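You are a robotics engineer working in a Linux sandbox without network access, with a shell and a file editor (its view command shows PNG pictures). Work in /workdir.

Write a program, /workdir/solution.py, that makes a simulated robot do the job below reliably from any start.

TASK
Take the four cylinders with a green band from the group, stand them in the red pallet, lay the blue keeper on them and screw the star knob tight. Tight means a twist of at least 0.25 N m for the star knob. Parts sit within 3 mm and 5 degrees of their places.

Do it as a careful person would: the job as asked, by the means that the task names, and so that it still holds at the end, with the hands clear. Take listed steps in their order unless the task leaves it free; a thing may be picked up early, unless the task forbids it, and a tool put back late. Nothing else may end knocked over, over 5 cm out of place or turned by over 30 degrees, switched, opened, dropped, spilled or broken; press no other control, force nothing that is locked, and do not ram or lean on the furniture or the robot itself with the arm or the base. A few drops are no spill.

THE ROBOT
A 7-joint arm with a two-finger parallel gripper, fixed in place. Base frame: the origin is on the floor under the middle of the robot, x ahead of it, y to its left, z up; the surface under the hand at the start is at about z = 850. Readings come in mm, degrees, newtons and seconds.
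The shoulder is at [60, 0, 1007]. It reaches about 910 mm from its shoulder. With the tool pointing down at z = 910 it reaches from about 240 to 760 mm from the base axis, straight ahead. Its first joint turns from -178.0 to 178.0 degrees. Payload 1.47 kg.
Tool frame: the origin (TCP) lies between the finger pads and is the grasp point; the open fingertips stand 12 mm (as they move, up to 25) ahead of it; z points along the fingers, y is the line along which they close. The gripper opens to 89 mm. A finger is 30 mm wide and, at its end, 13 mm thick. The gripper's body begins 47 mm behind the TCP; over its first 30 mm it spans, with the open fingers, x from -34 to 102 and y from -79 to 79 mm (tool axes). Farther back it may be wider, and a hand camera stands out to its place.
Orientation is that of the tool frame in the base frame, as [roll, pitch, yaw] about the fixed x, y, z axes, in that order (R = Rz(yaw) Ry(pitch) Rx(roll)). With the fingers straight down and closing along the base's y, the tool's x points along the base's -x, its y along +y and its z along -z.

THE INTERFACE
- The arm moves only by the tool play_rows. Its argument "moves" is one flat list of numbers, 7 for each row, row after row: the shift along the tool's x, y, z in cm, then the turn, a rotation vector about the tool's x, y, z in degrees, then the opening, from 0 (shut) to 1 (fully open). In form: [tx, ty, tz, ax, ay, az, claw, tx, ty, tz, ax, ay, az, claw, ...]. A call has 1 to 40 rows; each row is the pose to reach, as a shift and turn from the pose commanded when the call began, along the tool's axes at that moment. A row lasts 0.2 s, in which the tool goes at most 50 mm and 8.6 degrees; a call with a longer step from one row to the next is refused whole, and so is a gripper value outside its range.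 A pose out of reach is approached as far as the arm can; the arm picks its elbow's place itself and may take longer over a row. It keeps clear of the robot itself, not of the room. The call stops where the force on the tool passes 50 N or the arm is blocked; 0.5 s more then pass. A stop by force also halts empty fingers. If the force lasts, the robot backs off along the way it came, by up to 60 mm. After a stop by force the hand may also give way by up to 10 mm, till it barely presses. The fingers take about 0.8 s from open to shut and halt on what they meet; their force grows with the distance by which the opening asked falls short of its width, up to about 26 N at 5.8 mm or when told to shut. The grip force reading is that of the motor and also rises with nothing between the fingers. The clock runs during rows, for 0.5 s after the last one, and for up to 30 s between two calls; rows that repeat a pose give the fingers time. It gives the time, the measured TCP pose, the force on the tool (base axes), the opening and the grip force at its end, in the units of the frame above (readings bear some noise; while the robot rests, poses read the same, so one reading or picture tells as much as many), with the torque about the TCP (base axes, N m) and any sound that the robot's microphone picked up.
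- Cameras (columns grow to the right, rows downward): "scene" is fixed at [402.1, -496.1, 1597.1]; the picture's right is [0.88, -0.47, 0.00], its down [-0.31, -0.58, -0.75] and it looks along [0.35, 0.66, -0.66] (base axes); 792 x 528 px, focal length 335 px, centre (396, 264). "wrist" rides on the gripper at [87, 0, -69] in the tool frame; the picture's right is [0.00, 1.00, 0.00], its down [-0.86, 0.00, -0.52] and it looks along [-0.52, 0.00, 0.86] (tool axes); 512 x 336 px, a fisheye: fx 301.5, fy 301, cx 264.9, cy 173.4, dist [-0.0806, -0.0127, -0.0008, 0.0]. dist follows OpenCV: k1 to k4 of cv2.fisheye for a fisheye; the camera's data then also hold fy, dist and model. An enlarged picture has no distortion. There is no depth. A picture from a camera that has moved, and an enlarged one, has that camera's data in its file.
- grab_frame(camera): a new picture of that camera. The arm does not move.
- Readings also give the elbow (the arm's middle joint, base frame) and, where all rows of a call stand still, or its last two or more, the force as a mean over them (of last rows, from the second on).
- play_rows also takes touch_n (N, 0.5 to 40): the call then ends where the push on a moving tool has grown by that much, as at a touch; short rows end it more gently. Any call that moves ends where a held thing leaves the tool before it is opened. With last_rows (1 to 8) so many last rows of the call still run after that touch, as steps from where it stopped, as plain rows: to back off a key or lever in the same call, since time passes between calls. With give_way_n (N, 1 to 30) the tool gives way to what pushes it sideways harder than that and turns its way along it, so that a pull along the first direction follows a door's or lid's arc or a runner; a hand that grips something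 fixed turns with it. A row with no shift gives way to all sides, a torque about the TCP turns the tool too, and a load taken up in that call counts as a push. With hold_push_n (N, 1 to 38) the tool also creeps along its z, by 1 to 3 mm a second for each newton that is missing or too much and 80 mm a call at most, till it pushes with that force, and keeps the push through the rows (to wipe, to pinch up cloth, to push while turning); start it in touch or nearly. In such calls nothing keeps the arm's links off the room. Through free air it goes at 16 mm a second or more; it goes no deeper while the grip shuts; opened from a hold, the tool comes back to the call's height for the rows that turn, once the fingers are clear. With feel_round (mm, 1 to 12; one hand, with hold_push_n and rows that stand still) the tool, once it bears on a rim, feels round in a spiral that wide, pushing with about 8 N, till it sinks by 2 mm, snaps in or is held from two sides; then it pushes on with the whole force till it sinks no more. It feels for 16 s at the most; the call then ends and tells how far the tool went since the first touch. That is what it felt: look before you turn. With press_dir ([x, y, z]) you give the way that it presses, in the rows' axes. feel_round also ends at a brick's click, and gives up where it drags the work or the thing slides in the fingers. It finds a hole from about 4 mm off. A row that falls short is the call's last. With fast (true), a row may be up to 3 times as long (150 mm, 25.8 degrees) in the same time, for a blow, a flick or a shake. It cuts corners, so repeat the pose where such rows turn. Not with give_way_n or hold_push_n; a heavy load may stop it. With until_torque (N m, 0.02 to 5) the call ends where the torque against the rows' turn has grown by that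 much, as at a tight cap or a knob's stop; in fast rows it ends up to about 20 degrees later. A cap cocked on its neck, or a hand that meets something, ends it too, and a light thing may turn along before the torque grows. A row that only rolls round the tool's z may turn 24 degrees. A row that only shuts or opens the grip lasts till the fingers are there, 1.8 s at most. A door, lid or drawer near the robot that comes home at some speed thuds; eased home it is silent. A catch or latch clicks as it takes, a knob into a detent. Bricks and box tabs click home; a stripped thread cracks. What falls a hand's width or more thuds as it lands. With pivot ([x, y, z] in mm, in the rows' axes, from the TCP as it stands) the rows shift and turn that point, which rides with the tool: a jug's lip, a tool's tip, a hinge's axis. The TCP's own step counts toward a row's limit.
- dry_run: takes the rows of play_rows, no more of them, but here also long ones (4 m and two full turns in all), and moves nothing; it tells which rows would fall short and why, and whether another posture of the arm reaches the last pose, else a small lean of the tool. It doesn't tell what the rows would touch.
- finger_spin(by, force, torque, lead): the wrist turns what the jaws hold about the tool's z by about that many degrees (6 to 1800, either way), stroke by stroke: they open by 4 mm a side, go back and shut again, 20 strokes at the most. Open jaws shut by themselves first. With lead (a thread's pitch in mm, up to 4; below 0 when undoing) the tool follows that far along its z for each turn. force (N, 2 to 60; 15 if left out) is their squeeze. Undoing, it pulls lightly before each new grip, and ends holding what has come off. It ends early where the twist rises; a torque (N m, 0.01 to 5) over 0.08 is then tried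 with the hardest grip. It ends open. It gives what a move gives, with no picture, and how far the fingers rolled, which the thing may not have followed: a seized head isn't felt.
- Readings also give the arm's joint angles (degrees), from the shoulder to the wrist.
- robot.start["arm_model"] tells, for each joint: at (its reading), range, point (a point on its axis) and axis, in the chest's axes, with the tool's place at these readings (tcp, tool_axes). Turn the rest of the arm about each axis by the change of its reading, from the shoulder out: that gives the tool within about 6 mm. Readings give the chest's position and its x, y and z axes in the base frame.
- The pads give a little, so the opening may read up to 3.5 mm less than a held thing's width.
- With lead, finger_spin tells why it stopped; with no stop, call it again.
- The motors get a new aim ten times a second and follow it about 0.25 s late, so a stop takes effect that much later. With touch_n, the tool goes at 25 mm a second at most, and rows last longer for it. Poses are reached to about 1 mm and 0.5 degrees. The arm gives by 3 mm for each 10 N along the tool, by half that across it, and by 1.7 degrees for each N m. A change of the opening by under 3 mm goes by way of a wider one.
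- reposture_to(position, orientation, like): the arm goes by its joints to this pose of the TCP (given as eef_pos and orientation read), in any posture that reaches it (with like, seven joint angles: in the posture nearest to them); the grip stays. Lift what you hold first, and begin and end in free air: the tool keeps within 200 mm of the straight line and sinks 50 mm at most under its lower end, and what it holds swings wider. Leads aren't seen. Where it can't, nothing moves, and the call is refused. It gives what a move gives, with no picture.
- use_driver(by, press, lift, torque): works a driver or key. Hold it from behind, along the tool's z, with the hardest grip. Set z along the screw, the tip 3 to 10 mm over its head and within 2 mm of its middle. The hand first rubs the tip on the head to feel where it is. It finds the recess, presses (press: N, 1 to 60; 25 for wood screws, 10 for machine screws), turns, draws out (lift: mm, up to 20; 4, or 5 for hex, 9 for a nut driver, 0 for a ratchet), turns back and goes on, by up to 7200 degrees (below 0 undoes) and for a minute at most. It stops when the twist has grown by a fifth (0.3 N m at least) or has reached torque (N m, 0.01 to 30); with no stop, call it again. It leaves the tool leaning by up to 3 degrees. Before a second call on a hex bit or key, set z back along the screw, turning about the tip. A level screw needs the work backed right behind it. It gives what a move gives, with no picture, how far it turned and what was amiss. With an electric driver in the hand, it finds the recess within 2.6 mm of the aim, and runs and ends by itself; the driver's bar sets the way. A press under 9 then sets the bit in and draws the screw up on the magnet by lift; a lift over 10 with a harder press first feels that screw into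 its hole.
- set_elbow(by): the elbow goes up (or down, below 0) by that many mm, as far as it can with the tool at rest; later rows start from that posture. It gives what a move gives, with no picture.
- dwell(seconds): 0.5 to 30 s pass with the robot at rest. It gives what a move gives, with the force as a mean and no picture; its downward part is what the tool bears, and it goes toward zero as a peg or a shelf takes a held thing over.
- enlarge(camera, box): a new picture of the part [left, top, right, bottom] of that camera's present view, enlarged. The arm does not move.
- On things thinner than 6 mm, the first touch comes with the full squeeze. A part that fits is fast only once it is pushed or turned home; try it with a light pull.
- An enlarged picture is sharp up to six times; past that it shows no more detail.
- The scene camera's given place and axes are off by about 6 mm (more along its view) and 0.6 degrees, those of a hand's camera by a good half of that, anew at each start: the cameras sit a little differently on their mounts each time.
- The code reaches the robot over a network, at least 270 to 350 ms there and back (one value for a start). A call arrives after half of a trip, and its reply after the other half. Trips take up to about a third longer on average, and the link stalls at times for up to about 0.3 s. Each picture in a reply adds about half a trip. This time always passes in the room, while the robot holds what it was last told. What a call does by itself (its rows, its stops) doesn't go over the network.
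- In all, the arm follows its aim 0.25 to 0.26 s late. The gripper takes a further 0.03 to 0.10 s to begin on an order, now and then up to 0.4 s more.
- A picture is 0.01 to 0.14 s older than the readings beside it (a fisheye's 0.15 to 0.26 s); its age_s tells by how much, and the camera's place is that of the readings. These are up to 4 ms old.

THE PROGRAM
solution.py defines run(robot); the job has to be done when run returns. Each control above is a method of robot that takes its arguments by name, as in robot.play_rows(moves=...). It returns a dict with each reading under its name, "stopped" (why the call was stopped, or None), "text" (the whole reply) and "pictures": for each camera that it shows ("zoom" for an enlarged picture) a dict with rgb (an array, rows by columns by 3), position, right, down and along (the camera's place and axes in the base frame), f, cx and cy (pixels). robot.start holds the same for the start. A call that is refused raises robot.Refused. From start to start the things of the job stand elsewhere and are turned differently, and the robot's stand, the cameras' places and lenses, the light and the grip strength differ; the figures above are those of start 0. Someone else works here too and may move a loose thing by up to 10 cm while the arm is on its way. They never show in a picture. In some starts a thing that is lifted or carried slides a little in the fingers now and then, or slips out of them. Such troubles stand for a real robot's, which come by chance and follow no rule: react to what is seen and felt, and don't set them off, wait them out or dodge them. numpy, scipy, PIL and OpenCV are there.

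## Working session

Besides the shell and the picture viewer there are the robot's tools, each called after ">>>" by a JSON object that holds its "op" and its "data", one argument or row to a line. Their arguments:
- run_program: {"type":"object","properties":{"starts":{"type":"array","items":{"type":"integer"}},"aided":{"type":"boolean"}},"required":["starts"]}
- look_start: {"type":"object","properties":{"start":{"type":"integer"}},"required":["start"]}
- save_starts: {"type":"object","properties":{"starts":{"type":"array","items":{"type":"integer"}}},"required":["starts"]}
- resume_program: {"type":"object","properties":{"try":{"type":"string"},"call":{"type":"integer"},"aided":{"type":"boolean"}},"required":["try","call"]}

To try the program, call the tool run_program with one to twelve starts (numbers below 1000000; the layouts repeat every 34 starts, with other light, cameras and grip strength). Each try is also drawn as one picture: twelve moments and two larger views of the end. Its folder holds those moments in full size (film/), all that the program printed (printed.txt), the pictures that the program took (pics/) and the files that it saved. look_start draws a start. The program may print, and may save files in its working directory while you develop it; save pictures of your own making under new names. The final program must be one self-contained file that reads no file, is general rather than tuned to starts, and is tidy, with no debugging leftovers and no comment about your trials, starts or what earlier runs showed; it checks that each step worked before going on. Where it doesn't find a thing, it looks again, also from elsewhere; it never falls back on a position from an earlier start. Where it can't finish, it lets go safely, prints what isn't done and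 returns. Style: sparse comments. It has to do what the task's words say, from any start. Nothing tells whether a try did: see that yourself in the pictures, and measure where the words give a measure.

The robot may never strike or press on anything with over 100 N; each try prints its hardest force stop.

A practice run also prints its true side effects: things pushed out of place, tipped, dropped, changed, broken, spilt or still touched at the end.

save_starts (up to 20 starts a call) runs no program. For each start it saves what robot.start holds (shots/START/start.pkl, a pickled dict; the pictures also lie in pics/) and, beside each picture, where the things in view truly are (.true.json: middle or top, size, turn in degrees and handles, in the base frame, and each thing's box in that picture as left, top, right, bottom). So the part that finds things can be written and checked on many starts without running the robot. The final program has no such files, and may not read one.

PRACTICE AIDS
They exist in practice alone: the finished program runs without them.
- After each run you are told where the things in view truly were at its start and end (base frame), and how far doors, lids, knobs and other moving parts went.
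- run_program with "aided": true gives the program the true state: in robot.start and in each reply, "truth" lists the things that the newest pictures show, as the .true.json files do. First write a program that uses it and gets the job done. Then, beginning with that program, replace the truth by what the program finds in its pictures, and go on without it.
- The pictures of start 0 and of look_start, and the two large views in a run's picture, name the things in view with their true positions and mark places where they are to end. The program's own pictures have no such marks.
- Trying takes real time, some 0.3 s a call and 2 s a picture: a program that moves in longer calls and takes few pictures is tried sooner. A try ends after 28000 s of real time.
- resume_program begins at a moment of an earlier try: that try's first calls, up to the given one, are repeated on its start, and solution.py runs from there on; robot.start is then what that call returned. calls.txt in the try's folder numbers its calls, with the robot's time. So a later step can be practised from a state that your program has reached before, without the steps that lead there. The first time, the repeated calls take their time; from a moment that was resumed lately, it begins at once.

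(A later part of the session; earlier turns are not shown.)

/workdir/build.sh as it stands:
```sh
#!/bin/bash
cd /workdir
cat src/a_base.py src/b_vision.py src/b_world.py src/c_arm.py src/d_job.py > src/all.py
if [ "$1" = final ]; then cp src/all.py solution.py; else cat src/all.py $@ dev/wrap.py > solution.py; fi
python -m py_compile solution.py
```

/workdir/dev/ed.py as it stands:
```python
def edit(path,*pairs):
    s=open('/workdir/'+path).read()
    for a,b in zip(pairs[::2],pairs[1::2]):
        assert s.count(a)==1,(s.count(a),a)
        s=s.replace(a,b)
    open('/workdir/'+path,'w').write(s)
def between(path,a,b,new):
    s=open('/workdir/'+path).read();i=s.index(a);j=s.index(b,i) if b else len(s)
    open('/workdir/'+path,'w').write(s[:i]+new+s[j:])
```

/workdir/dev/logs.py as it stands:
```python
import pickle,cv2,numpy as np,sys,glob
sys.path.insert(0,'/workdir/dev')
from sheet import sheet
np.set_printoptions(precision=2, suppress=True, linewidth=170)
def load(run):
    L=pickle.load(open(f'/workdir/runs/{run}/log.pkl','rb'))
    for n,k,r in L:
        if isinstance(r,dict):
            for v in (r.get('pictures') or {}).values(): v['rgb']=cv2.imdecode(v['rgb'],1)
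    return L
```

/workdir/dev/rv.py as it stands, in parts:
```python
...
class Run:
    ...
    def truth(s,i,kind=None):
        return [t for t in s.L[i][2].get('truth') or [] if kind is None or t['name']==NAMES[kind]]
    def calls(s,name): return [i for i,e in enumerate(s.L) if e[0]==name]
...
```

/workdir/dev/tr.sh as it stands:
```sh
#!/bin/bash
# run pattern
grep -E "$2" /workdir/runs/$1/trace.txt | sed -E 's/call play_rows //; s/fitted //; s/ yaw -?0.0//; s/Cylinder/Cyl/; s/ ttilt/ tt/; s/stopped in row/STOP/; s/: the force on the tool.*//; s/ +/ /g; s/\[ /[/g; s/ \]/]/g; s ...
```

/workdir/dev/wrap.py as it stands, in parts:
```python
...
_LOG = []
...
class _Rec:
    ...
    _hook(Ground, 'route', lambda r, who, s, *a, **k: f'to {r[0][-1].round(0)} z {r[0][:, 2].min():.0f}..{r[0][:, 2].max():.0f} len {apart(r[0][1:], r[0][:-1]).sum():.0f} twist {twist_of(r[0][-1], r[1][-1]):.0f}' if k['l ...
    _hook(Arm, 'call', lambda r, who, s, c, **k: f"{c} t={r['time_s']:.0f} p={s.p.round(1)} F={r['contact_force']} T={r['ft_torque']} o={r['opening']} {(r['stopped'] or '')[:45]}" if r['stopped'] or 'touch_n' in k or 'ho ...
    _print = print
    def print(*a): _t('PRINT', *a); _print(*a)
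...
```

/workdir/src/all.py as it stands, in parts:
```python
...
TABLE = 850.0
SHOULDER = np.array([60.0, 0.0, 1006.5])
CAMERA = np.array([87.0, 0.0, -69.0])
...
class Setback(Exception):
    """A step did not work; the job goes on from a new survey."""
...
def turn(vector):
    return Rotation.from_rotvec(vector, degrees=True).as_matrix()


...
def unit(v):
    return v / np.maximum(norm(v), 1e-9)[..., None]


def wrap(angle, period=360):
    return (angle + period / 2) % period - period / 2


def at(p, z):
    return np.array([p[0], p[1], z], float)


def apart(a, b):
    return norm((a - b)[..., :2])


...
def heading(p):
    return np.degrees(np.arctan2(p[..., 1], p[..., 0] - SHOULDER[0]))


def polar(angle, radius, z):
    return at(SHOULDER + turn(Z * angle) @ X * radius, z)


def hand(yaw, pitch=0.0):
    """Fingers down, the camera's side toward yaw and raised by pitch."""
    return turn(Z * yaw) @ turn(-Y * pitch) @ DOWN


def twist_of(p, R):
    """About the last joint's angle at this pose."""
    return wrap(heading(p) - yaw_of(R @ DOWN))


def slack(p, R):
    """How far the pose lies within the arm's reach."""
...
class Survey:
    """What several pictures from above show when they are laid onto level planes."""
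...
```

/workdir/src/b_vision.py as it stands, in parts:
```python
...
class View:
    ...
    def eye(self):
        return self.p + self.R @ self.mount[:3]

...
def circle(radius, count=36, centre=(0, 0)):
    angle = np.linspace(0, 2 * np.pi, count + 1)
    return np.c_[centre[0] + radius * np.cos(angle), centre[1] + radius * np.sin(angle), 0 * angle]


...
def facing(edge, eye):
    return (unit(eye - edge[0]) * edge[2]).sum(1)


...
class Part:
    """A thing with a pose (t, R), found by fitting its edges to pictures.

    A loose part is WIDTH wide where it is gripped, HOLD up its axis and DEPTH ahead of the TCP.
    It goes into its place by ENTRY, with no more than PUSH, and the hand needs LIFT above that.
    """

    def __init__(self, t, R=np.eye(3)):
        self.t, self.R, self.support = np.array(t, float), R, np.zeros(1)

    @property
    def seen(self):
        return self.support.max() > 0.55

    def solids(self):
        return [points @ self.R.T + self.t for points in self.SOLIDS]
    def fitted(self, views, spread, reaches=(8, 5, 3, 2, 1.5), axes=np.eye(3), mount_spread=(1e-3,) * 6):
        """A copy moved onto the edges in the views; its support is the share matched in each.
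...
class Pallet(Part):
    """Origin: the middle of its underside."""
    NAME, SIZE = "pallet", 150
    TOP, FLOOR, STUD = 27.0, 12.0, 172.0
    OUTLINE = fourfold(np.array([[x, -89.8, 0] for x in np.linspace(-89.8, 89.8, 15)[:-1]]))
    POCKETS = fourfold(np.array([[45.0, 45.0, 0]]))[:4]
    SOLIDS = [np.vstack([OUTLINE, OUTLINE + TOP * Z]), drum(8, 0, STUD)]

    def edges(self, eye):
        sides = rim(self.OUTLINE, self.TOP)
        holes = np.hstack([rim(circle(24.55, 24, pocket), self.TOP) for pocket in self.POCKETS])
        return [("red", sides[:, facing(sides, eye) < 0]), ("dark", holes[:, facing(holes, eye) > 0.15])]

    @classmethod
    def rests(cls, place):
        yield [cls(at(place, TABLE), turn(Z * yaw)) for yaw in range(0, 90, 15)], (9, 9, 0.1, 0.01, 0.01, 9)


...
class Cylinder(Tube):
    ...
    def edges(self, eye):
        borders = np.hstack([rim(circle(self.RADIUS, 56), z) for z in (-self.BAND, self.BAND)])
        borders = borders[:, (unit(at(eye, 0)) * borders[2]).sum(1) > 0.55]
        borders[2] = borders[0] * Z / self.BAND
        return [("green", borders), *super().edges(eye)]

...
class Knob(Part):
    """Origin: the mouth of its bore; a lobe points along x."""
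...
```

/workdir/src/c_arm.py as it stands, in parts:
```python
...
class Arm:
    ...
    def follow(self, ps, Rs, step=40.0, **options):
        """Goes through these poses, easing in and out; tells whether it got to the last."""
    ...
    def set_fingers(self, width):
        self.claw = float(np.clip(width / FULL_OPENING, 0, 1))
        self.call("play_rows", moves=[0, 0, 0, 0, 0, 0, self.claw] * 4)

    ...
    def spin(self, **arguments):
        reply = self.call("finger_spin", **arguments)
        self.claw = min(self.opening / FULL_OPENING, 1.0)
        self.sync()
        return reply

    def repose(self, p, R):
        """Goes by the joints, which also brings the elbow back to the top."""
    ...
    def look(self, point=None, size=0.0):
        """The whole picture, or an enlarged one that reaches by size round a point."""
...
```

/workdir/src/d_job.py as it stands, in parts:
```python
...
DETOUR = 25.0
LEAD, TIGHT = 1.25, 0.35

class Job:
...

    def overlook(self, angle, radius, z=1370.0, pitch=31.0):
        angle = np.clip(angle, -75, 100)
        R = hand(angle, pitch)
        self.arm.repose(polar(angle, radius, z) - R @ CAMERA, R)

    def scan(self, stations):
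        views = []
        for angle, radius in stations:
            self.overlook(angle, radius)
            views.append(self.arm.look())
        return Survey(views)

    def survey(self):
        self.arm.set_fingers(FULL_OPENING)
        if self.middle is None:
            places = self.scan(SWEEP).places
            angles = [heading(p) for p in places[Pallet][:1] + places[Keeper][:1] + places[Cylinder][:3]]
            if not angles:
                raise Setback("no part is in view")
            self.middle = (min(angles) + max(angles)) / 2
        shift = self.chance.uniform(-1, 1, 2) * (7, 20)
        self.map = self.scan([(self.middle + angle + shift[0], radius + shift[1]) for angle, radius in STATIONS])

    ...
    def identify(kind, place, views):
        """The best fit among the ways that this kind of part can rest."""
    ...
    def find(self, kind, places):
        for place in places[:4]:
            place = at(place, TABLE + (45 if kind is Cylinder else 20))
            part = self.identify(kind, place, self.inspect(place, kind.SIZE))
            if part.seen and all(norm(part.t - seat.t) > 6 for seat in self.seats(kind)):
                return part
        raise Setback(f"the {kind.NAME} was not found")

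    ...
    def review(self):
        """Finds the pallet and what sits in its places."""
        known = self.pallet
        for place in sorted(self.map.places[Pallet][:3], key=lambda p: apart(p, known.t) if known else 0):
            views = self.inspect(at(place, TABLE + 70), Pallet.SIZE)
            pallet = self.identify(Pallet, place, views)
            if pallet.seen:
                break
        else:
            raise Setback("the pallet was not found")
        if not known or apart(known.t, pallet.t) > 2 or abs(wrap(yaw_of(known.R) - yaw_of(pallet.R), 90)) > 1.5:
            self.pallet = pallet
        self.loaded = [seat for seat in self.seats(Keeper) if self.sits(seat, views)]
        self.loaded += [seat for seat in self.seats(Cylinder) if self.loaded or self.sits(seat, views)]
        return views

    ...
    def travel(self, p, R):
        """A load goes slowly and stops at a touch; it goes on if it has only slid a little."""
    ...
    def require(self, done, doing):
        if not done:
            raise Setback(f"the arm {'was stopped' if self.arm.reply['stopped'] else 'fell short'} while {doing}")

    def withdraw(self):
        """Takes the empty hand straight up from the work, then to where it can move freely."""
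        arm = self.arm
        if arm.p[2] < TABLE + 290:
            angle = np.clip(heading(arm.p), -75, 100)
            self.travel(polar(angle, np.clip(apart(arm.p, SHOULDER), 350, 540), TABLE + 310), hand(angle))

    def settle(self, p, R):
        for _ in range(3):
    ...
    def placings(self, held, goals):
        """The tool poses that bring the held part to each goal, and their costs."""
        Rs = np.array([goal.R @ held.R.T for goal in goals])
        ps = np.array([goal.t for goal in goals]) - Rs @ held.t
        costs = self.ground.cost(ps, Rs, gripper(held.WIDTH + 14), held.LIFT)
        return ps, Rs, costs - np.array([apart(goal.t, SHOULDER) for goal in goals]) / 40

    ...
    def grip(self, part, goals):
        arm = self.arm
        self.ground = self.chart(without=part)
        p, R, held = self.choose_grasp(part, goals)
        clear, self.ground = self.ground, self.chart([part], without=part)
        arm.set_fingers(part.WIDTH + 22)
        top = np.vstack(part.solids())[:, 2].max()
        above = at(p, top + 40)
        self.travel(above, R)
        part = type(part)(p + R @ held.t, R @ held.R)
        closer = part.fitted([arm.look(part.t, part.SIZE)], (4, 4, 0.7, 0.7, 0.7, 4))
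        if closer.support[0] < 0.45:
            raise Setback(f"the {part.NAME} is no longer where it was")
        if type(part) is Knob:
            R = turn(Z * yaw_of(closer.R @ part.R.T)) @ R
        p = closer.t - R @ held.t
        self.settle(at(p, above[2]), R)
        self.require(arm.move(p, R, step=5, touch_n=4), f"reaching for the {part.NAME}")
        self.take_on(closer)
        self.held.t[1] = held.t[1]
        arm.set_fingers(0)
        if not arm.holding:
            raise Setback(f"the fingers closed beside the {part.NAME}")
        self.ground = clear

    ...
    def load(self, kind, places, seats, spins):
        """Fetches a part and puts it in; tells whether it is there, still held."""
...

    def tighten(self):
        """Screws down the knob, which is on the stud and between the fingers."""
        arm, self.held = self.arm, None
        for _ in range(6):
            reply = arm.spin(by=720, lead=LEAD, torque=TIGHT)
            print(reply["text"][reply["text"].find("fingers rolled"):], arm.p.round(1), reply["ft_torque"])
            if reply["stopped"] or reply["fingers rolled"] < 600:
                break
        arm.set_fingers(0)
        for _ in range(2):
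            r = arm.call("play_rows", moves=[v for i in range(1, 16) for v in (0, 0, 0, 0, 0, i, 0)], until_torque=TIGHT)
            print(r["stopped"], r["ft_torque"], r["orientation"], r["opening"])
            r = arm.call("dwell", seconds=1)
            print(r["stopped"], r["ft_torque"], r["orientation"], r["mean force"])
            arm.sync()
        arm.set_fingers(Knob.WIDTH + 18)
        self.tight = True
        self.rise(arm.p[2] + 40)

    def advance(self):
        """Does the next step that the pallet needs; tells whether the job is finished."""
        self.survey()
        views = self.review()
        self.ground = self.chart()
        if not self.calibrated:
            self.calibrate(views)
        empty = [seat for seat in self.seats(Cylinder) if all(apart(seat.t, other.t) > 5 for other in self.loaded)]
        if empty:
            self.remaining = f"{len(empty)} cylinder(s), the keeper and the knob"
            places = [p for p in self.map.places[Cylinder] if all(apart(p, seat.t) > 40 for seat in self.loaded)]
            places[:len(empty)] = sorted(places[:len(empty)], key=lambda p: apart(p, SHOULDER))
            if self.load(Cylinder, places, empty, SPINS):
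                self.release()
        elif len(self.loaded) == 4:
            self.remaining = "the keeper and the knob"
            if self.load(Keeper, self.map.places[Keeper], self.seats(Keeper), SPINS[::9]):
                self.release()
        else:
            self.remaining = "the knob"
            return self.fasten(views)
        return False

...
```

View /workdir/pics/k_a.png

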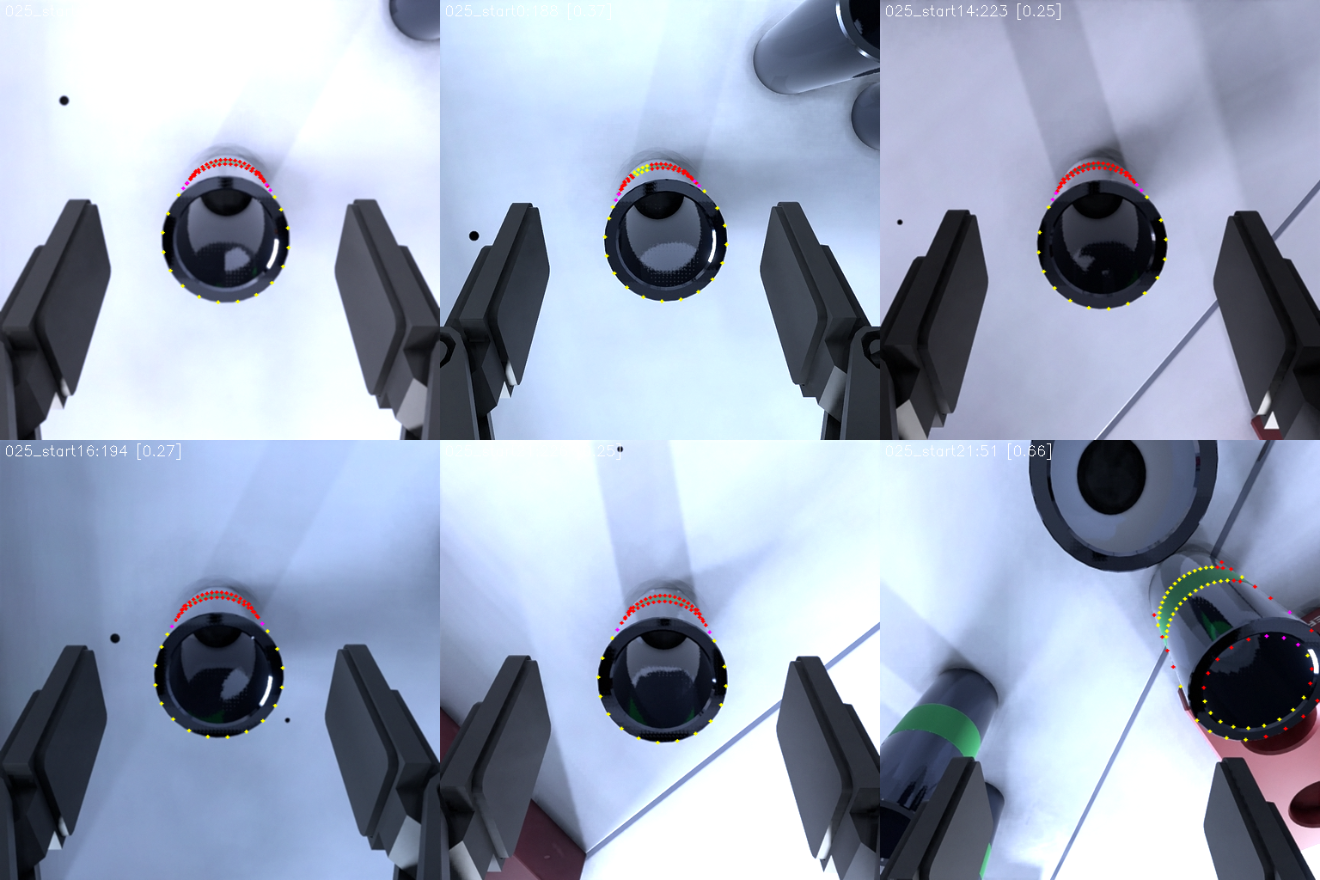

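```bash
cd /workdir/dev && python - <<'EOF'
from rv import *
r=Run('025_start6')
last=None
for i,(n,k,rep) in enumerate(r.L):
    if isinstance(rep,str) and i<330:
        print(i,'to',np.round(k['position']),'head',round(heading(np.array(k['position']))),'r',round(apart(np.array(k['position']),SHOULDER)),np.round(k['orientation']),'from',np.round(last['eef_pos']),np.round(last['joint angles']))
    elif isinstance(rep,dict) and 'eef_pos' in rep: last=rep
print('ok ones beyond 92:')
for i,(n,k,rep) in enumerate(r.L):
    if n=='reposture_to' and isinstance(rep,dict) and heading(np.array(k['position']))>92 and i<300: print(i,round(heading(np.array(k['position']))),round(apart(np.array(k['position']),SHOULDER)),np.round(rep['joint angles']))
r=Run('025_start21')
for i in range(372,386):
    n,k,rep=r.L[i]
    if 'eef_pos' in rep: print(i,n,np.round(rep['eef_pos']),np.round(rep['orientation']),np.round(rep['joint angles']),rep['text'].split('\n')[-1][:150] if i==383 else '')
EOF
```

```text
115 to [   1.  332. 1266.] head 100 r 337 [180. -31. 100.] from [ -30.  508. 1266.] [ 76. -11.  20.  90.   6.  69.  -4.]
119 to [   4.  318. 1266.] head 100 r 323 [180. -31. 100.] from [ -27.  495. 1267.] [ 90. -13.   8.  93.   3.  69.  -2.]
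123 to [  -0.  341. 1266.] head 100 r 346 [180. -31. 100.] from [ -32.  518. 1266.] [94. -9.  5. 89.  1. 69. -1.]
127 to [   0.  340. 1266.] head 100 r 345 [180. -31. 100.] from [ -32.  516. 1266.] [94. -9.  5. 89.  1. 69. -1.]
212 to [   0.  339. 1266.] head 100 r 344 [180. -31. 100.] from [ -32.  517. 1265.] [94. -8.  5. 89.  1. 69. -1.]
248 to [   3.  323. 1266.] head 100 r 328 [180. -31. 100.] from [ -27.  501. 1266.] [ 91. -12.   7.  92.   2.  69.  -1.]
252 to [   3.  324. 1266.] head 100 r 329 [180. -31. 100.] from [ -27.  501. 1266.] [ 91. -12.   7.  92.   2.  69.  -1.]
256 to [   0.  338. 1266.] head 100 r 343 [180. -31. 100.] from [ -31.  516. 1267.] [91. -9.  8. 89.  2. 69. -1.]
260 to [   3.  324. 1266.] head 100 r 329 [180. -31. 100.] from [ -28.  501. 1267.] [ 91. -12.   7.  92.   2.  69.  -1.]
264 to [   2.  328. 1266.] head 100 r 333 [180. -31. 100.] from [ -29.  504. 1267.] [ 91. -11.   8.  91.   2.  69.  -1.]
268 to [   3.  325. 1266.] head 100 r 330 [180. -31. 100.] from [ -28.  501. 1266.] [ 91. -12.   8.  92.   2.  69.  -1.]
305 to [   3.  322. 1266.] head 100 r 327 [180. -31. 100.] from [ -28.  498. 1267.] [ 91. -12.   7.  92.   2.  69.  -2.]
309 to [   2.  331. 1266.] head 100 r 336 [180. -31. 100.] from [ -30.  509. 1266.] [ 91. -10.   8.  91.   2.  69.  -1.]
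313 to [   3.  322. 1266.] head 100 r 327 [180. -31. 100.] from [ -27.  500. 1265.] [ 91. -12.   8.  92.   2.  69.  -2.]
ok ones beyond 92:
10 100 539 [95. -6.  5. 86.  1. 69. -0.]
12 100 359 [ 98. -39.   1. 112.   2.  75.  -1.]
14 93 539 [91. -6.  1. 86.  0. 69. -0.]
28 100 366 [101. -34.  -1. 112.  -1.  79.   0.]
68 100 531 [91. -7.  8. 88.  1. 69. -1.]
70 100 351 [ 97. -40.   1. 113.   2.  75.  -1.]
86 100 361 [102. -34.  -1. 113.  -1.  80.   1.]
92 100 510 [ 95. -10.   4.  94.   1.  70.  -0.]
113 100 517 [ 76. -11.  20.  90.   6.  69.  -4.]
117 100 503 [ 90. -13.   8.  93.   3.  69.  -2.]
121 100 526 [94. -9.  5. 89.  1. 69. -1.]
125 100 525 [94. -9.  5. 89.  1. 69. -1.]
129 100 537 [94. -6.  5. 86.  1. 69. -0.]
131 100 357 [ 97. -39.   1. 113.   2.  75.  -1.]
147 100 361 [101. -34.  -0. 113.  -0.  79.   0.]
153 100 524 [ 73. -14.  23. 103.   8.  58.  -6.]
177 100 526 [96. -9.  4. 89.  0. 69. -0.]
179 100 346 [ 98. -41.   1. 114.   1.  76.  -0.]
181 99 526 [95. -8.  4. 88.  1. 69. -0.]
195 100 361 [101. -34.  -1. 113.  -1.  80.   0.]
199 95 538 [ 53. -19.  34. 110.  19.  47. -13.]
201 100 538 [ 56. -20.  36. 110.  20.  48. -14.]
210 100 524 [94. -8.  5. 89.  1. 69. -1.]
214 100 540 [94. -6.  5. 86.  1. 69. -0.]
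216 100 360 [ 97. -38.   1. 112.   2.  75.  -1.]
218 95 540 [92. -6.  3. 86.  0. 69. -0.]
232 100 361 [102. -34.  -1. 113.  -1.  79.   1.]
236 95 538 [ 54. -19.  34. 110.  18.  47. -12.]
238 100 538 [ 57. -20.  36. 110.  20.  47. -14.]
246 100 508 [ 91. -12.   7.  92.   2.  69.  -1.]
250 100 509 [ 91. -12.   7.  92.   2.  69.  -1.]
254 100 523 [91. -9.  8. 89.  2. 69. -1.]
258 100 509 [ 91. -12.   7.  92.   2.  69.  -1.]
262 100 513 [ 91. -11.   8.  91.   2.  69.  -1.]
266 100 510 [ 91. -12.   8.  92.   2.  69.  -1.]
270 100 531 [91. -7.  8. 87.  2. 69. -1.]
272 100 351 [ 98. -40.   1. 113.   1.  76.  -1.]
274 93 531 [91. -7.  1. 87.  0. 69.  0.]
288 100 362 [102. -34.  -1. 113.  -1.  79.   1.]
292 95 538 [ 54. -19.  34. 110.  18.  47. -12.]
294 100 538 [ 56. -20.  36. 109.  20.  48. -14.]
372 finger_spin [ 408.   66. 1047.] [-179.    1. -179.] [-90. -78.  49. 121.  55. 115. 135.] 
373 finger_spin [ 408.   66. 1047.] [-180.    1. -180.] [-85. -72.  51. 122.  52. 109. 139.] 
374 finger_spin [ 408.   66. 1047.] [180.   1. 172.] [-86. -72.  51. 122.  52. 110. 147.] 
375 play_rows [ 408.   66. 1047.] [180.   1. 172.] [-86. -72.  51. 122.  52. 110. 147.] 
376 play_rows [ 408.   66. 1047.] [180.   0. 171.] [-86. -72.  51. 122.  52. 110. 148.] 
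377 dwell [ 408.   66. 1047.] [180.   0. 171.] [-86. -72.  51. 122.  52. 110. 147.] 
378 play_rows [ 410.   66. 1046.] [180.   0. 171.] [-86. -72.  51. 122.  52. 110. 148.] 
379 dwell [ 410.   66. 1046.] [180.   0. 171.] [-86. -72.  51. 122.  52. 110. 148.] 
380 play_rows [ 410.   66. 1046.] [180.   0. 171.] [-86. -72.  51. 122.  52. 110. 148.] 
381 play_rows [ 409.   66. 1086.] [180.   0. 171.] [-87. -68.  48. 116.  49. 113. 149.] 
382 play_rows [ 408.   66. 1160.] [180.   0. 171.] [-90. -60.  45. 102.  45. 120. 151.] 
383 play_rows [ 410.   67. 1160.] [180.   0. 121.] [-129.  -84.   23.   95.   66.  154.  176.] chest axes: [[1.0, 0.0, 0.0], [0.0, 1.0, 0.0], [0.0, 0.0, 1.0]]
384 play_rows [ 410.   67. 1160.] [180.   0. 121.] [-129.  -84.   23.   95.   66.  154.  176.] 
385 reposture_to [ 416.  361. 1266.] [180. -31.  46.] [ 23. -13.  18.  92.   6.  69.  -4.] 
```

```bash
cd /workdir/dev && python - <<'EOF'
from rv import *
for s in (0,3,14,16,21):
    r=Run(f'025_start{s}');ks=r.calls('finger_spin');print(s)
    for i in [ks[0]-2]+ks:
        n,k,rep=r.L[i]
        if 'eef_pos' in rep: print('  ',i,n[:6],'t',round(rep['time_s']),'twist',round(twist_of(*r.pose[i])),np.round(rep['joint angles']),np.round(rep['elbow']),rep.get('fingers rolled'),rep.get('strokes'))
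r=Run('025_start21');print(r.truth(404,Knob))
EOF
cd ..; for s in 0 3 14 16 21; do echo $s; dev/tr.sh 025_start$s 'examine Knob|call' | grep -A7 -m1 -E "examine Knob \[[0-9. -]+ 10[0-9][0-9]" | grep -v finger| cut -c1-120; done
```

```text
0
   326 play_r t 740 twist -1 [ 52. -27.  13. 128.   7.  78.  -8.] [  -2.  -61. 1290.] None None
   328 finger t 786 twist 179 [  9. -40.  43. 127.  27.  85. 152.] [-104.   12. 1254.] 720.0 5
   329 finger t 850 twist -1 [ 49. -28.  15. 129.   8.  77.  -9.] [ -10.  -58. 1291.] 720.0 6
   330 finger t 906 twist -1 [ 54. -27.  11. 129.   6.  76.  -7.] [   2.  -65. 1291.] 720.0 6
   331 finger t 919 twist 17 [ 50. -27.  14. 129.   8.  77.   9.] [  -6.  -61. 1290.] 11.0 2
3
   416 play_r t 891 twist 2 [ 56.  34.  42.  64. -22.  88.  13.] [ 143.  184. 1228.] None None
   418 finger t 944 twist 2 [ 62.  32.  30.  64. -15.  86.  10.] [ 128.  180. 1231.] 720.0 6
   419 finger t 997 twist 2 [ 64.  31.  28.  65. -14.  85.  10.] [ 125.  183. 1234.] 720.0 6
   420 finger t 1049 twist 3 [ 63.  30.  28.  67. -13.  84.  10.] [ 122.  180. 1236.] 720.0 6
   421 finger t 1062 twist 19 [ 66.  30.  25.  66. -12.  84.  26.] [ 118.  181. 1234.] 11.0 2
14
   361 play_r t 824 twist 0 [ -0. -18.  17. 120.   6.  77.  -6.] [  14.   17. 1302.] None None
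   363 finger t 884 twist 12 [  3. -18.  14. 121.   5.  76.   7.] [  15.   12. 1299.] 553.0 4
   400 finger t 1002 twist 162 [ -2. -18.  19. 121.   6.  77. 157.] [  16.   18. 1301.] 720.0 5
   401 finger t 1054 twist 163 [ -8. -19.  24. 121.   8.  77. 155.] [  16.   28. 1300.] 720.0 5
   402 finger t 1078 twist 82 [  2. -18.  15. 122.   5.  76.  77.] [  17.   11. 1301.] 134.0 3
16
   368 play_r t 832 twist 1 [ -2. -34.  17. 132.  10.  79.  -9.] [ -59.   24. 1276.] None None
   370 finger t 887 twist 1 [ 25. -33.  -3. 133.  -2.  77.   3.] [ -39.  -48. 1283.] 720.0 5
   371 finger t 932 twist -179 [-19. -38.  29. 133.  18.  80. 162.] [ -69.   73. 1265.] 720.0 5
   372 finger t 990 twist -179 [ -9. -36.  23. 134.  13.  78. 167.] [ -66.   41. 1274.] 720.0 5
   373 finger t 1011 twist 20 [ 24. -32.  -2. 133.  -2.  77.  22.] [ -39.  -44. 1284.] 11.0 2
21
   369 play_r t 836 twist 1 [ -7. -26.  14. 127.   6.  77.  -6.] [ -22.   25. 1295.] None None
   371 finger t 893 twist 180 [-87. -74.  50. 121.  53. 112. 127.] [  86.  273. 1125.] 720.0 5
   372 finger t 962 twist -170 [-90. -78.  49. 121.  55. 115. 135.] [ 100.  280. 1101.] 720.0 5
   373 finger t 1028 twist -170 [-85. -72.  51. 122.  52. 109. 139.] [  78.  270. 1130.] 720.0 5
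   374 finger t 1040 twist -161 [-86. -72.  51. 122.  52. 110. 147.] [  80.  270. 1128.] 1.0 2
[{'name': 'star knob', 'centre': [408.0, 66.0, 1023.0], 'size': [44.0, 39.0, 30.0], 'yaw': 51.0, 'tilt': 0, 'foot_top_z': [1008.0, 1038.0]}]
0
#323 examine Knob [185.3 325.4 1035.1] tilt 0.6 sup [0.72] err [0.3 -0.5 -0.7] yaw 1.1 tt 1
#325 t=738 p=[186.3 325.4 1055.9] F=[2.6,-1.1,-0.9] T=[0.0,-0.06,0.01] o=39.1 STOP 7
#326 t=740 p=[186.6 325.8 1051.1] F=[0.5,0.6,4.1] T=[-0.12,0.0,-0.06] o=39.7 
#327 examine Knob [186. 325.3 1014.3] tilt 0.5 sup [0.74] err [0. 1.4 -0.5] yaw 1.1 tt 0
3
#411 examine Knob [150.9 612.3 1034.6] tilt 0.2 sup [0.77] err [-0.1 0.3 -1.2] tt 1
#415 t=888 p=[149.7 610.9 1051.9] F=[-0.7,1.3,-1.2] T=[-0.04,0.0,0.02] o=38.8 STOP 10
#416 t=891 p=[149.6 610.7 1052.1] F=[0.0,-1.2,4.6] T=[0.03,0.02,-0.02] o=38.8 
#417 examine Knob [149.6 611.1 1014.4] tilt 0.9 sup [0.73] err [-0.4 0.3 -0.4] yaw -0.1 tt 0
14
#358 examine Knob [427.3 135.8 1034.7] tilt 0.7 sup [0.72] err [0.2 -0.1 0.9] yaw -0.3 tt 1
#360 t=822 p=[427.6 135.8 1059.3] F=[0.0,-0.8,-1.1] T=[0.03,0.05,-0.01] o=39.0 STOP 6
#361 t=824 p=[427.5 135.1 1054.3] F=[-3.5,-1.1,3.4] T=[-0.01,0.17,-0.03] o=39.0 
#362 examine Knob [427.1 134.7 1016.3] tilt 0.6 sup [0.72] err [0.2 -0.3 1.5] yaw -0.7 tt 0
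#365 t=890 p=[426.5 134.3 1052.3] F=[4.2,-0.9,-1.0] T=[-0.16,-0.15,0.01] o=39.8 
#367 t=896 p=[426.9 134.9 1052.2] F=[-0.2,0.1,2.1] T=[-0.14,-0.08,0.04] o=39.8 
#398 t=958 p=[426.9 135.7 1051.6] F=[0.6,-0.2,-0.2] T=[0.0,0.04,-0.01] o=64.0 
16
#365 examine Knob [363.9 111. 1032.9] tilt 0.8 sup [0.76] err [0.2 -0. -0.9] yaw 0.8 tt 1
#367 t=829 p=[364.7 111.5 1052.1] F=[-0.5,-0.4,0.0] T=[-0.15,0.01,-0.06] o=39.3 STOP 10
#368 t=832 p=[364.7 111.6 1052.1] F=[-0.6,-0.2,5.9] T=[-0.12,0.12,-0.02] o=39.3 
#369 examine Knob [364.7 111.7 1015.1] tilt 0.6 sup [0.77] err [0.8 -0.2 0.3] yaw 0.5 tt 0
21
#364 examine Knob [408.6 66.6 1036.4] tilt 0.5 sup [0.78] err [0.7 -0.5 0.6] yaw -0.3 tt 0
#368 t=834 p=[409.1 65.4 1053.2] F=[-0.7,-4.3,1.1] T=[-0.07,0.05,0.03] o=39.2 STOP 9
#369 t=836 p=[409.4 65.4 1053.1] F=[-1.3,0.7,5.9] T=[-0.05,0.15,-0.03] o=39.2 
#370 examine Knob [408.8 65.3 1015.4] tilt 0.4 sup [0.73] err [0.9 -0.7 0.6] yaw 0.4 tt 0
```

```bash
cd /workdir && cat > dev/x3.py <<'EOF'
from ed import *
V='src/b_vision.py'
edit(V,
'''        return self.support.max() > 0.55
''','''        return np.median(self.support) > self.ENOUGH
''',
'''    def __init__(self, t, R=np.eye(3)):
''','''    ENOUGH = 0.5

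    def __init__(self, t, R=np.eye(3)):
''',
'''and the hand needs LIFT above that.
    """

''','''and the hand needs LIFT above that.
    """
''',
'''    NAME, SIZE = "pallet", 150
''','''    NAME, SIZE, ENOUGH = "pallet", 150, 0.33
''',
'''        yield [cls(at(place, TABLE), turn(Z * yaw)) for yaw in range(0, 90, 15)], (9, 9, 0.1, 0.01, 0.01, 9)
''','''        for places in ([place], place + circle(22, 6)[1:]):
            yield [cls(at(p, TABLE), turn(Z * yaw)) for p in places for yaw in range(0, 90, 15)], cls.SPREAD
''',
'''    TOP, FLOOR, STUD = 27.0, 12.0, 172.0
''','''    TOP, FLOOR, STUD = 27.0, 12.0, 172.0
    SPREAD = (9, 9, 0.1, 0.01, 0.01, 9)
''',
'''        borders = borders[:, (unit(at(eye, 0)) * borders[2]).sum(1) > 0.55]
''','''        # At a grazing angle the band mirrors the table.
        borders = borders[:, ((unit(at(eye, 0)) * borders[2]).sum(1) > 0.55) & (facing(borders, eye) > 0.2)]
''')
J='src/d_job.py'
between(J,'    def overlook(','    def survey(','''    def overlook(self, angle, radius, z=1370.0, pitch=31.0):
        """Takes the camera there, or as near as the robot's own mast allows."""
        angle = np.clip(angle, -75, np.interp(radius, [380, 500], [90, 100]))
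        R = hand(angle, pitch)
        self.arm.repose(polar(angle, radius, z) - R @ CAMERA, R)

    def scan(self, stations):
        views = []
        for angle, radius in stations:
            self.overlook(angle, radius)
            views.append(self.arm.look())
        return Survey(views)

''')
edit(J,
'''            pallet = self.identify(Pallet, place, views)
            if pallet.seen:
''','''            pallet = known and known.fitted(views, Pallet.SPREAD)
            if not known or not pallet.seen:
                pallet = self.identify(Pallet, place, views)
            if pallet.seen:
''',
'''if closer.support[0] < 0.45:''','''if closer.support[0] < 0.35:''',
'''        return ps, Rs, costs - np''','''        if type(held) is Knob:
            costs += abs(twist_of(ps, Rs) - STROKE_START) / 20
        return ps, Rs, costs - np''',
'''LEAD, TIGHT = 1.25, 0.35''','''LEAD, TIGHT, STROKE_START = 1.25, 0.35, -90''')
between(J,'    def tighten(','    def advance(','''    def tighten(self):
        """Screws down the knob, which is on the stud and between the fingers."""
        arm, self.held = self.arm, None
        for _ in range(8):
            back = 60 * round((STROKE_START - arm.reply["joint angles"][6]) / 60)
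            if back:
                arm.set_fingers(Knob.WIDTH + 18)
                Rs = [arm.aim_R @ turn(Z * back * share) for share in (0.5, 1)]
                self.require(arm.follow([arm.aim_p] * 2, Rs), "turning back")
            stop = arm.spin(by=720, lead=LEAD, torque=TIGHT)["stopped"]
            if stop:
                break
        self.tight = "torque asked for" in (stop or "")
        if not self.tight:
            raise Setback(f"the knob did not get tight ({stop or 'it turns freely'})")

''')
edit('dev/wrap.py',"o={r['opening']} {(r['stopped'] or '')[:45]}\"","o={r['opening']} {(r['stopped'] or '')[:45]} {(r['fingers rolled'], r['joint angles']) if c == 'finger_spin' else ''}\"")
EOF
(cd dev && python x3.py) && cat > dev/k3.py <<'EOF'


_tight = Job.tighten
def _more(job):
    _tight(job)
    arm = job.arm
    def show(tag):
        arm.look(arm.p - 22 * Z, 130)
        print(tag, [(t['centre'], t['yaw']) for t in _LOG[-1][2].get('truth') or [] if t['name'] in ('star knob', 'transfer pallet')])
    show('0.35')
    for T in (0.35, 0.5, 0.7, 1.0):
        r = arm.spin(by=60, lead=LEAD, torque=T)
        show(f"{T} {r['fingers rolled']} {r['text'][r['text'].find('strokes'):][:100]!r}")
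Job.tighten = _more
EOF
./build.sh dev/k3.py && echo ok
```

```text
ok
```

>>> {"op": "run_program", "data": {
  "starts": [6,28,5,1],
  "aided": true
}}

```text
start 6: the program ran to its end; ended at 970 s after 348 calls; force stops 0; side effects: none; picture: runs/026_start6/film.png
truly, at the start (base frame, mm): transfer pallet middle [192.0, 398.0, 936.0], turned 105.0 degrees; banded cylinder middle [-7.0, 744.0, 909.0], turned 146.0 degrees; banded cylinder middle [112.0, 634.0, 909.0], turned 133.0 degrees; banded cylinder middle [372.0, 352.0, 909.0], turned -116.0 degrees; banded cylinder middle [166.0, 554.0, 909.0], turned 161.0 degrees; keeper cross middle [448.0, 613.0, 872.0], turned -133.0 degrees; star knob middle [557.0, 399.0, 865.0], turned 97.0 degrees; keeper tray middle [502.0, 503.0, 857.0], turned 3.0 degrees
truly, at the end (base frame, mm): transfer pallet middle [192.0, 398.0, 936.0], turned 105.0 degrees; banded cylinder middle [161.0, 342.0, 921.0], turned 69.0 degrees; banded cylinder middle [246.0, 366.0, 921.0], turned 43.0 degrees; banded cylinder middle [223.0, 452.0, 921.0], turned -106.0 degrees; banded cylinder middle [137.0, 430.0, 921.0], turned -129.0 degrees; keeper cross middle [192.0, 398.0, 988.0], turned -165.0 degrees; star knob middle [192.0, 398.0, 1023.0], turned -121.0 degrees
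0.35 [([192.0, 398.0, 936.0], 105.0), ([192.0, 398.0, 1023.0], -103.0)]
0.35 1.0 'strokes: 2\nstopped: the twist at the wrist rose to the torque asked for' [([192.0, 398.0, 936.0], 105.0), ([192.0, 398.0, 1023.0], -105.0)]
0.5 1.0 'strokes: 2\nstopped: the twist at the wrist rose to the torque asked for' [([192.0, 398.0, 936.0], 105.0), ([192.0, 398.0, 1023.0], -109.0)]
0.7 1.0 'strokes: 2\nstopped: the twist at the wrist rose to the torque asked for' [([192.0, 398.0, 936.0], 105.0), ([192.0, 398.0, 1023.0], -115.0)]
1.0 1.0 'strokes: 2\nstopped: the twist at the wrist rose to the torque asked for' [([192.0, 398.0, 936.0], 105.0), ([192.0, 398.0, 1023.0], -121.0)]
Done: four cylinders and the keeper are on the pallet, and the knob is tight.

start 28: the program ran to its end; ended at 1030 s after 381 calls; force stops 0; side effects: none; picture: runs/026_start28/film.png
truly, at the start (base frame, mm): transfer pallet middle [254.0, 428.0, 936.0], turned -30.0 degrees; banded cylinder middle [349.0, 720.0, 909.0], turned 125.0 degrees; banded cylinder middle [468.0, 467.0, 909.0], turned -31.0 degrees; banded cylinder middle [370.0, 542.0, 909.0], turned 123.0 degrees; banded cylinder middle [297.0, 623.0, 909.0], turned 17.0 degrees; keeper cross middle [537.0, 313.0, 874.0], turned -55.0 degrees; star knob middle [652.0, 246.0, 869.0], turned 61.0 degrees
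truly, at the end (base frame, mm): transfer pallet middle [253.0, 428.0, 936.0], turned -30.0 degrees; banded cylinder middle [270.0, 366.0, 921.0], turned 156.0 degrees; banded cylinder middle [237.0, 489.0, 921.0], turned 8.0 degrees; banded cylinder middle [316.0, 445.0, 921.0], turned 43.0 degrees; banded cylinder middle [193.0, 411.0, 921.0], turned -104.0 degrees; keeper cross middle [253.0, 428.0, 988.0], turned -30.0 degrees; star knob middle [253.0, 428.0, 1023.0], turned 48.0 degrees
0.35 [([253.0, 428.0, 936.0], -30.0), ([253.0, 428.0, 1023.0], 71.0)]
0.35 1.0 'strokes: 2\nstopped: the twist at the wrist rose to the torque asked for' [([253.0, 428.0, 936.0], -30.0), ([253.0, 428.0, 1023.0], 69.0)]
0.5 1.0 'strokes: 2\nstopped: the twist at the wrist rose to the torque asked for' [([253.0, 428.0, 936.0], -30.0), ([253.0, 428.0, 1023.0], 66.0)]
0.7 1.0 'strokes: 2\nstopped: the twist at the wrist rose to the torque asked for' [([253.0, 428.0, 936.0], -30.0), ([253.0, 428.0, 1023.0], 56.0)]
1.0 1.0 'strokes: 2\nstopped: the twist at the wrist rose to the torque asked for' [([253.0, 428.0, 936.0], -30.0), ([253.0, 428.0, 1023.0], 48.0)]
Done: four cylinders and the keeper are on the pallet, and the knob is tight.

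start 5: the program ran to its end; ended at 1110 s after 412 calls; force stops 0; side effects: none; picture: runs/026_start5/film.png
truly, at the start (base frame, mm): transfer pallet middle [260.0, 256.0, 936.0], turned 151.0 degrees; banded cylinder middle [330.0, 563.0, 909.0], turned -174.0 degrees; banded cylinder middle [481.0, 322.0, 909.0], turned -24.0 degrees; banded cylinder middle [433.0, 578.0, 909.0], turned 148.0 degrees; banded cylinder middle [325.0, 453.0, 909.0], turned 18.0 degrees; keeper cross middle [497.0, 0.0, 873.0], turned 55.0 degrees; star knob middle [718.0, 163.0, 865.0], turned -125.0 degrees; keeper tray middle [552.0, 67.0, 857.0], turned -39.0 degrees
truly, at the end (base frame, mm): transfer pallet middle [260.0, 256.0, 936.0], turned 151.0 degrees; banded cylinder middle [277.0, 194.0, 921.0], turned 56.0 degrees; banded cylinder middle [321.0, 273.0, 921.0], turned -34.0 degrees; banded cylinder middle [198.0, 239.0, 921.0], turned 156.0 degrees; banded cylinder middle [241.0, 316.0, 921.0], turned 59.0 degrees; keeper cross middle [260.0, 255.0, 988.0], turned 61.0 degrees; star knob middle [260.0, 256.0, 1023.0], turned -79.0 degrees
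Setback: the arm fell short while travelling.
Setback: the banded cylinder is no longer where it was.
0.35 [([260.0, 256.0, 936.0], 151.0), ([260.0, 256.0, 1023.0], -62.0)]
0.35 1.0 'strokes: 2\nstopped: the twist at the wrist rose to the torque asked for' [([260.0, 256.0, 936.0], 151.0), ([260.0, 256.0, 1023.0], -64.0)]
0.5 1.0 'strokes: 2\nstopped: the twist at the wrist rose to the torque asked for' [([260.0, 256.0, 936.0], 151.0), ([260.0, 256.0, 1023.0], -68.0)]
0.7 1.0 'strokes: 2\nstopped: the twist at the wrist rose to the torque asked for' [([260.0, 256.0, 936.0], 151.0), ([260.0, 256.0, 1023.0], -78.0)]
1.0 60.0 'strokes: 1' [([260.0, 256.0, 936.0], 151.0), ([260.0, 256.0, 1023.0], -79.0)]
Done: four cylinders and the keeper are on the pallet, and the knob is tight.

start 1: the program ran to its end; ended at 976 s after 332 calls; force stops 0; side effects: none; picture: runs/026_start1/film.png
truly, at the start (base frame, mm): transfer pallet middle [193.0, 303.0, 936.0], turned 124.0 degrees; banded cylinder middle [199.0, 616.0, 909.0], turned 163.0 degrees; banded cylinder middle [308.0, 452.0, 909.0], turned 119.0 degrees; banded cylinder middle [549.0, 353.0, 909.0], turned -140.0 degrees; banded cylinder middle [387.0, 568.0, 909.0], turned 128.0 degrees; keeper cross middle [468.0, 29.0, 873.0], turned 78.0 degrees; star knob middle [587.0, 293.0, 865.0], turned -169.0 degrees; black cylinder middle [490.0, 443.0, 909.0], turned 66.0 degrees; black cylinder middle [488.0, 517.0, 909.0], turned 29.0 degrees
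truly, at the end (base frame, mm): transfer pallet middle [193.0, 303.0, 936.0], turned 124.0 degrees; banded cylinder middle [130.0, 315.0, 921.0], turned -89.0 degrees; banded cylinder middle [206.0, 364.0, 921.0], turned 171.0 degrees; banded cylinder middle [255.0, 290.0, 921.0], turned 130.0 degrees; banded cylinder middle [181.0, 240.0, 921.0], turned -115.0 degrees; keeper cross middle [193.0, 302.0, 988.0], turned -146.0 degrees; star knob middle [193.0, 303.0, 1023.0], turned -1.0 degrees
0.35 [([193.0, 303.0, 936.0], 124.0), ([193.0, 303.0, 1023.0], 16.0)]
0.35 1.0 'strokes: 2\nstopped: the twist at the wrist rose to the torque asked for' [([193.0, 303.0, 936.0], 124.0), ([193.0, 303.0, 1023.0], 14.0)]
0.5 1.0 'strokes: 2\nstopped: the twist at the wrist rose to the torque asked for' [([193.0, 303.0, 936.0], 124.0), ([193.0, 303.0, 1023.0], 10.0)]
0.7 1.0 'strokes: 2\nstopped: the twist at the wrist rose to the torque asked for' [([193.0, 303.0, 936.0], 124.0), ([193.0, 303.0, 1023.0], 3.0)]
1.0 1.0 'strokes: 2\nstopped: the twist at the wrist rose to the torque asked for' [([193.0, 303.0, 936.0], 124.0), ([193.0, 303.0, 1023.0], -1.0)]
Done: four cylinders and the keeper are on the pallet, and the knob is tight.
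```

```bash
cd /workdir && dev/tr.sh 026_start5 '.' | grep -B7 -A3 "fell short" | cut -c1-130; for s in 6 28 5 1; do grep finger_spin runs/026_start$s/trace.txt | head -4 | sed -E 's/.*o=[0-9.]+//' | tr -d ' ' | cut -c1-90; done; cd dev; python - <<'EOF'
from rv import *
r=Run('026_start5')
k=int(re.search(r'#(\d+) PRINT Setback: the arm fell',r.trace).group(1))
for i in range(k-4,k+1):
    n,kw,rep=r.L[i]
    if 'eef_pos' in rep: print(i,n,np.round(rep['eef_pos']),np.round(rep['orientation']),np.round(rep['joint angles']),round(twist_of(*r.pose[i])),round(slack(*r.pose[i])),[l for l in rep['text'].split('\n') if 'reach' in l or 'short' in l])
EOF
```

```text
#2 PRINT Setback: the arm fell short while travelling.
#31 identify Pallet [255.7 253.5 850.] tilt 0.0 sup [0.99 1. 0.97] err [-4.3 -2.5 0.] yaw 0.8 tt 0
#31 sits Cyl [316.8 271.6 921.] tilt 1.5 sup [0.05 0.37 0.03] err [-164.2 -50.4 12.] tt 0
#40 calibrate Pallet [259.8 255.8 850.] tilt 0.0 sup [0.99 1. 0.97 0.94 0.95 0.9 0.78] err [-0.2 -0.2 0.] yaw 0.2 tt 0
(640.0,[25.5,-16.5,39.4,116.0,12.6,76.8,0.5])
(720.0,[24.5,-16.8,40.2,116.5,13.1,76.3,60.9])
(720.0,[27.9,-16.5,37.1,117.6,12.9,75.0,61.2])
thetwistatthewristrosetothetorqueask(86.0,[45.3,-14.2,22.2,118.2,8.2,73.6,-72.9])
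(720.0,[28.9,-0.8,36.7,104.0,-0.1,78.1,96.1])
(720.0,[30.9,-1.4,34.7,104.9,0.2,77.3,96.0])
(720.0,[31.5,-1.1,33.7,105.1,0.7,77.1,95.5])
thetwistatthewristrosetothetorqueask(10.0,[33.1,-1.4,32.2,105.3,0.9,76.6,-66.9])
(420.0,[30.5,-32.2,16.7,130.9,8.4,79.9,-96.6])
(720.0,[42.7,-30.3,7.9,130.8,2.9,79.6,-90.6])
(720.0,[47.4,-30.2,4.5,131.3,0.8,79.0,-88.0])
thetwistatthewristrosetothetorqueask(295.0,[31.1,-31.5,17.0,131.1,7.3,79.7,-14.8])
(600.0,[35.5,-32.8,23.0,130.5,13.6,79.9,-47.0])
(720.0,[56.1,-30.2,7.7,131.5,4.7,77.7,-97.7])
(720.0,[17.9,-39.0,35.4,131.0,22.3,82.2,65.3])
thetwistatthewristrosetothetorqueask(132.0,[41.0,-32.0,19.5,131.6,10.7,78.4,-21.0])Traceback (most recent call last):
  File "<stdin>", line 6, in <module>
KeyError: -2
```

```bash
cd /workdir/dev; python - <<'EOF'
from rv import *
r=Run('026_start5')
for i in range(0,5):
    n,kw,rep=r.L[i]
    if 'eef_pos' in rep: print(i,n,np.round(rep['eef_pos']),np.round(rep['orientation']),np.round(rep['joint angles']),round(twist_of(*r.pose[i])),round(slack(*r.pose[i])),[l for l in rep['text'].split('\n') if 'reach' in l or 'short' in l])
import pickle,glob
for s in range(34):
    try: d=pickle.load(open(f'../shots/{s}/start.pkl','rb'))
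    except Exception: continue
    p=np.array(d['eef_pos']);print(s,round(heading(p)),round(apart(p,SHOULDER)),round(p[2]),round(d['joint angles'][6]),end=' | ')
EOF
```

```text
0 start [ 390.  -33. 1117.] [-180.    0.  180.] [  68.  -48.  -43.  116.  -31.  101. -151.] 174 127 []
1 play_rows [ 390.  -33. 1155.] [-180.    0.  180.] [  69.  -44.  -42.  108.  -29.  106. -153.] 174 127 []
2 play_rows [ 399.  -34. 1160.] [ 180.    0. -112.] [ 135.  -85.  -21.   96.  -63.  156. -176.] 106 135 ["out of reach, approached as far as the arm can: row 12 (row 12: the arm would meet the robot's body; short by 1.0 mm and 6.0 degrees)"]
3 play_rows [ 399.  -34. 1161.] [ 180.   -0. -112.] [ 135.  -85.  -22.   96.  -63.  156. -176.] 106 135 []
4 reposture_to [  61.  441. 1267.] [-180.  -31.   90.] [ 88. -24.   1. 103.   1.  70.  -1.] 0 139 []
0 87 383 1199 -93 | 1 80 431 1173 -100 | 2 39 431 1159 -142 | 3 31 266 1180 -136 | 4 -4 314 1118 -154 | 5 -6 332 1117 -151 | 6 44 401 1198 -136 | 7 76 454 1154 -104 | 8 50 422 1136 -130 | 9 65 417 1113 -115 | 10 71 415 1136 -109 | 11 13 302 1125 -138 | 12 68 425 1117 -112 | 13 39 425 1143 -141 | 14 -18 339 1120 159 | 15 19 346 1104 -140 | 16 45 391 1132 -136 | 17 70 399 1109 -110 | 18 76 489 1140 -104 | 19 82 450 1189 -98 | 20 38 375 1173 -139 | 21 -50 431 1139 130 | 22 104 409 1203 -76 | 23 31 268 1178 -136 | 24 20 351 1133 -140 | 25 27 265 1169 -139 | 26 81 448 1101 -99 | 27 30 324 1154 -136 | 28 92 415 1155 -89 | 29 72 341 1145 -109 | 30 4 332 1124 -147 | 31 64 471 1176 -116 | 32 27 266 1190 -137 | 33 26 350 1113 -138 | 
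```

```bash
cd /workdir && cat > dev/x4.py <<'EOF'
from ed import *
J='src/d_job.py'
edit(J,
'''        self.tight = "torque asked for" in (stop or "")
        if not self.tight:
            raise Setback(f"the knob did not get tight ({stop or 'it turns freely'})")
''','''        if "torque asked for" not in (stop or ""):
            raise Setback(f"the knob did not get tight ({stop or 'it turns freely'})")
        self.tight = True
        arm.spin(by=30, lead=LEAD, torque=FIRM)
''',
'''LEAD, TIGHT, STROKE_START = 1.25, 0.35, -90''','''LEAD, STROKE_START = 1.25, -90
TIGHT, FIRM = 0.35, 0.55''',
'''            self.travel(polar(angle, np.clip(apart(arm.p, SHOULDER), 350, 540), TABLE + 310), hand(angle))
''','''            self.travel(polar(angle, np.clip(apart(arm.p, SHOULDER), 350, 540), TABLE + 310),
                        hand(angle - twist_of(arm.aim_p, arm.aim_R)))
''')
EOF
(cd dev && python x4.py) && ./build.sh
```

```text
(no output)
```

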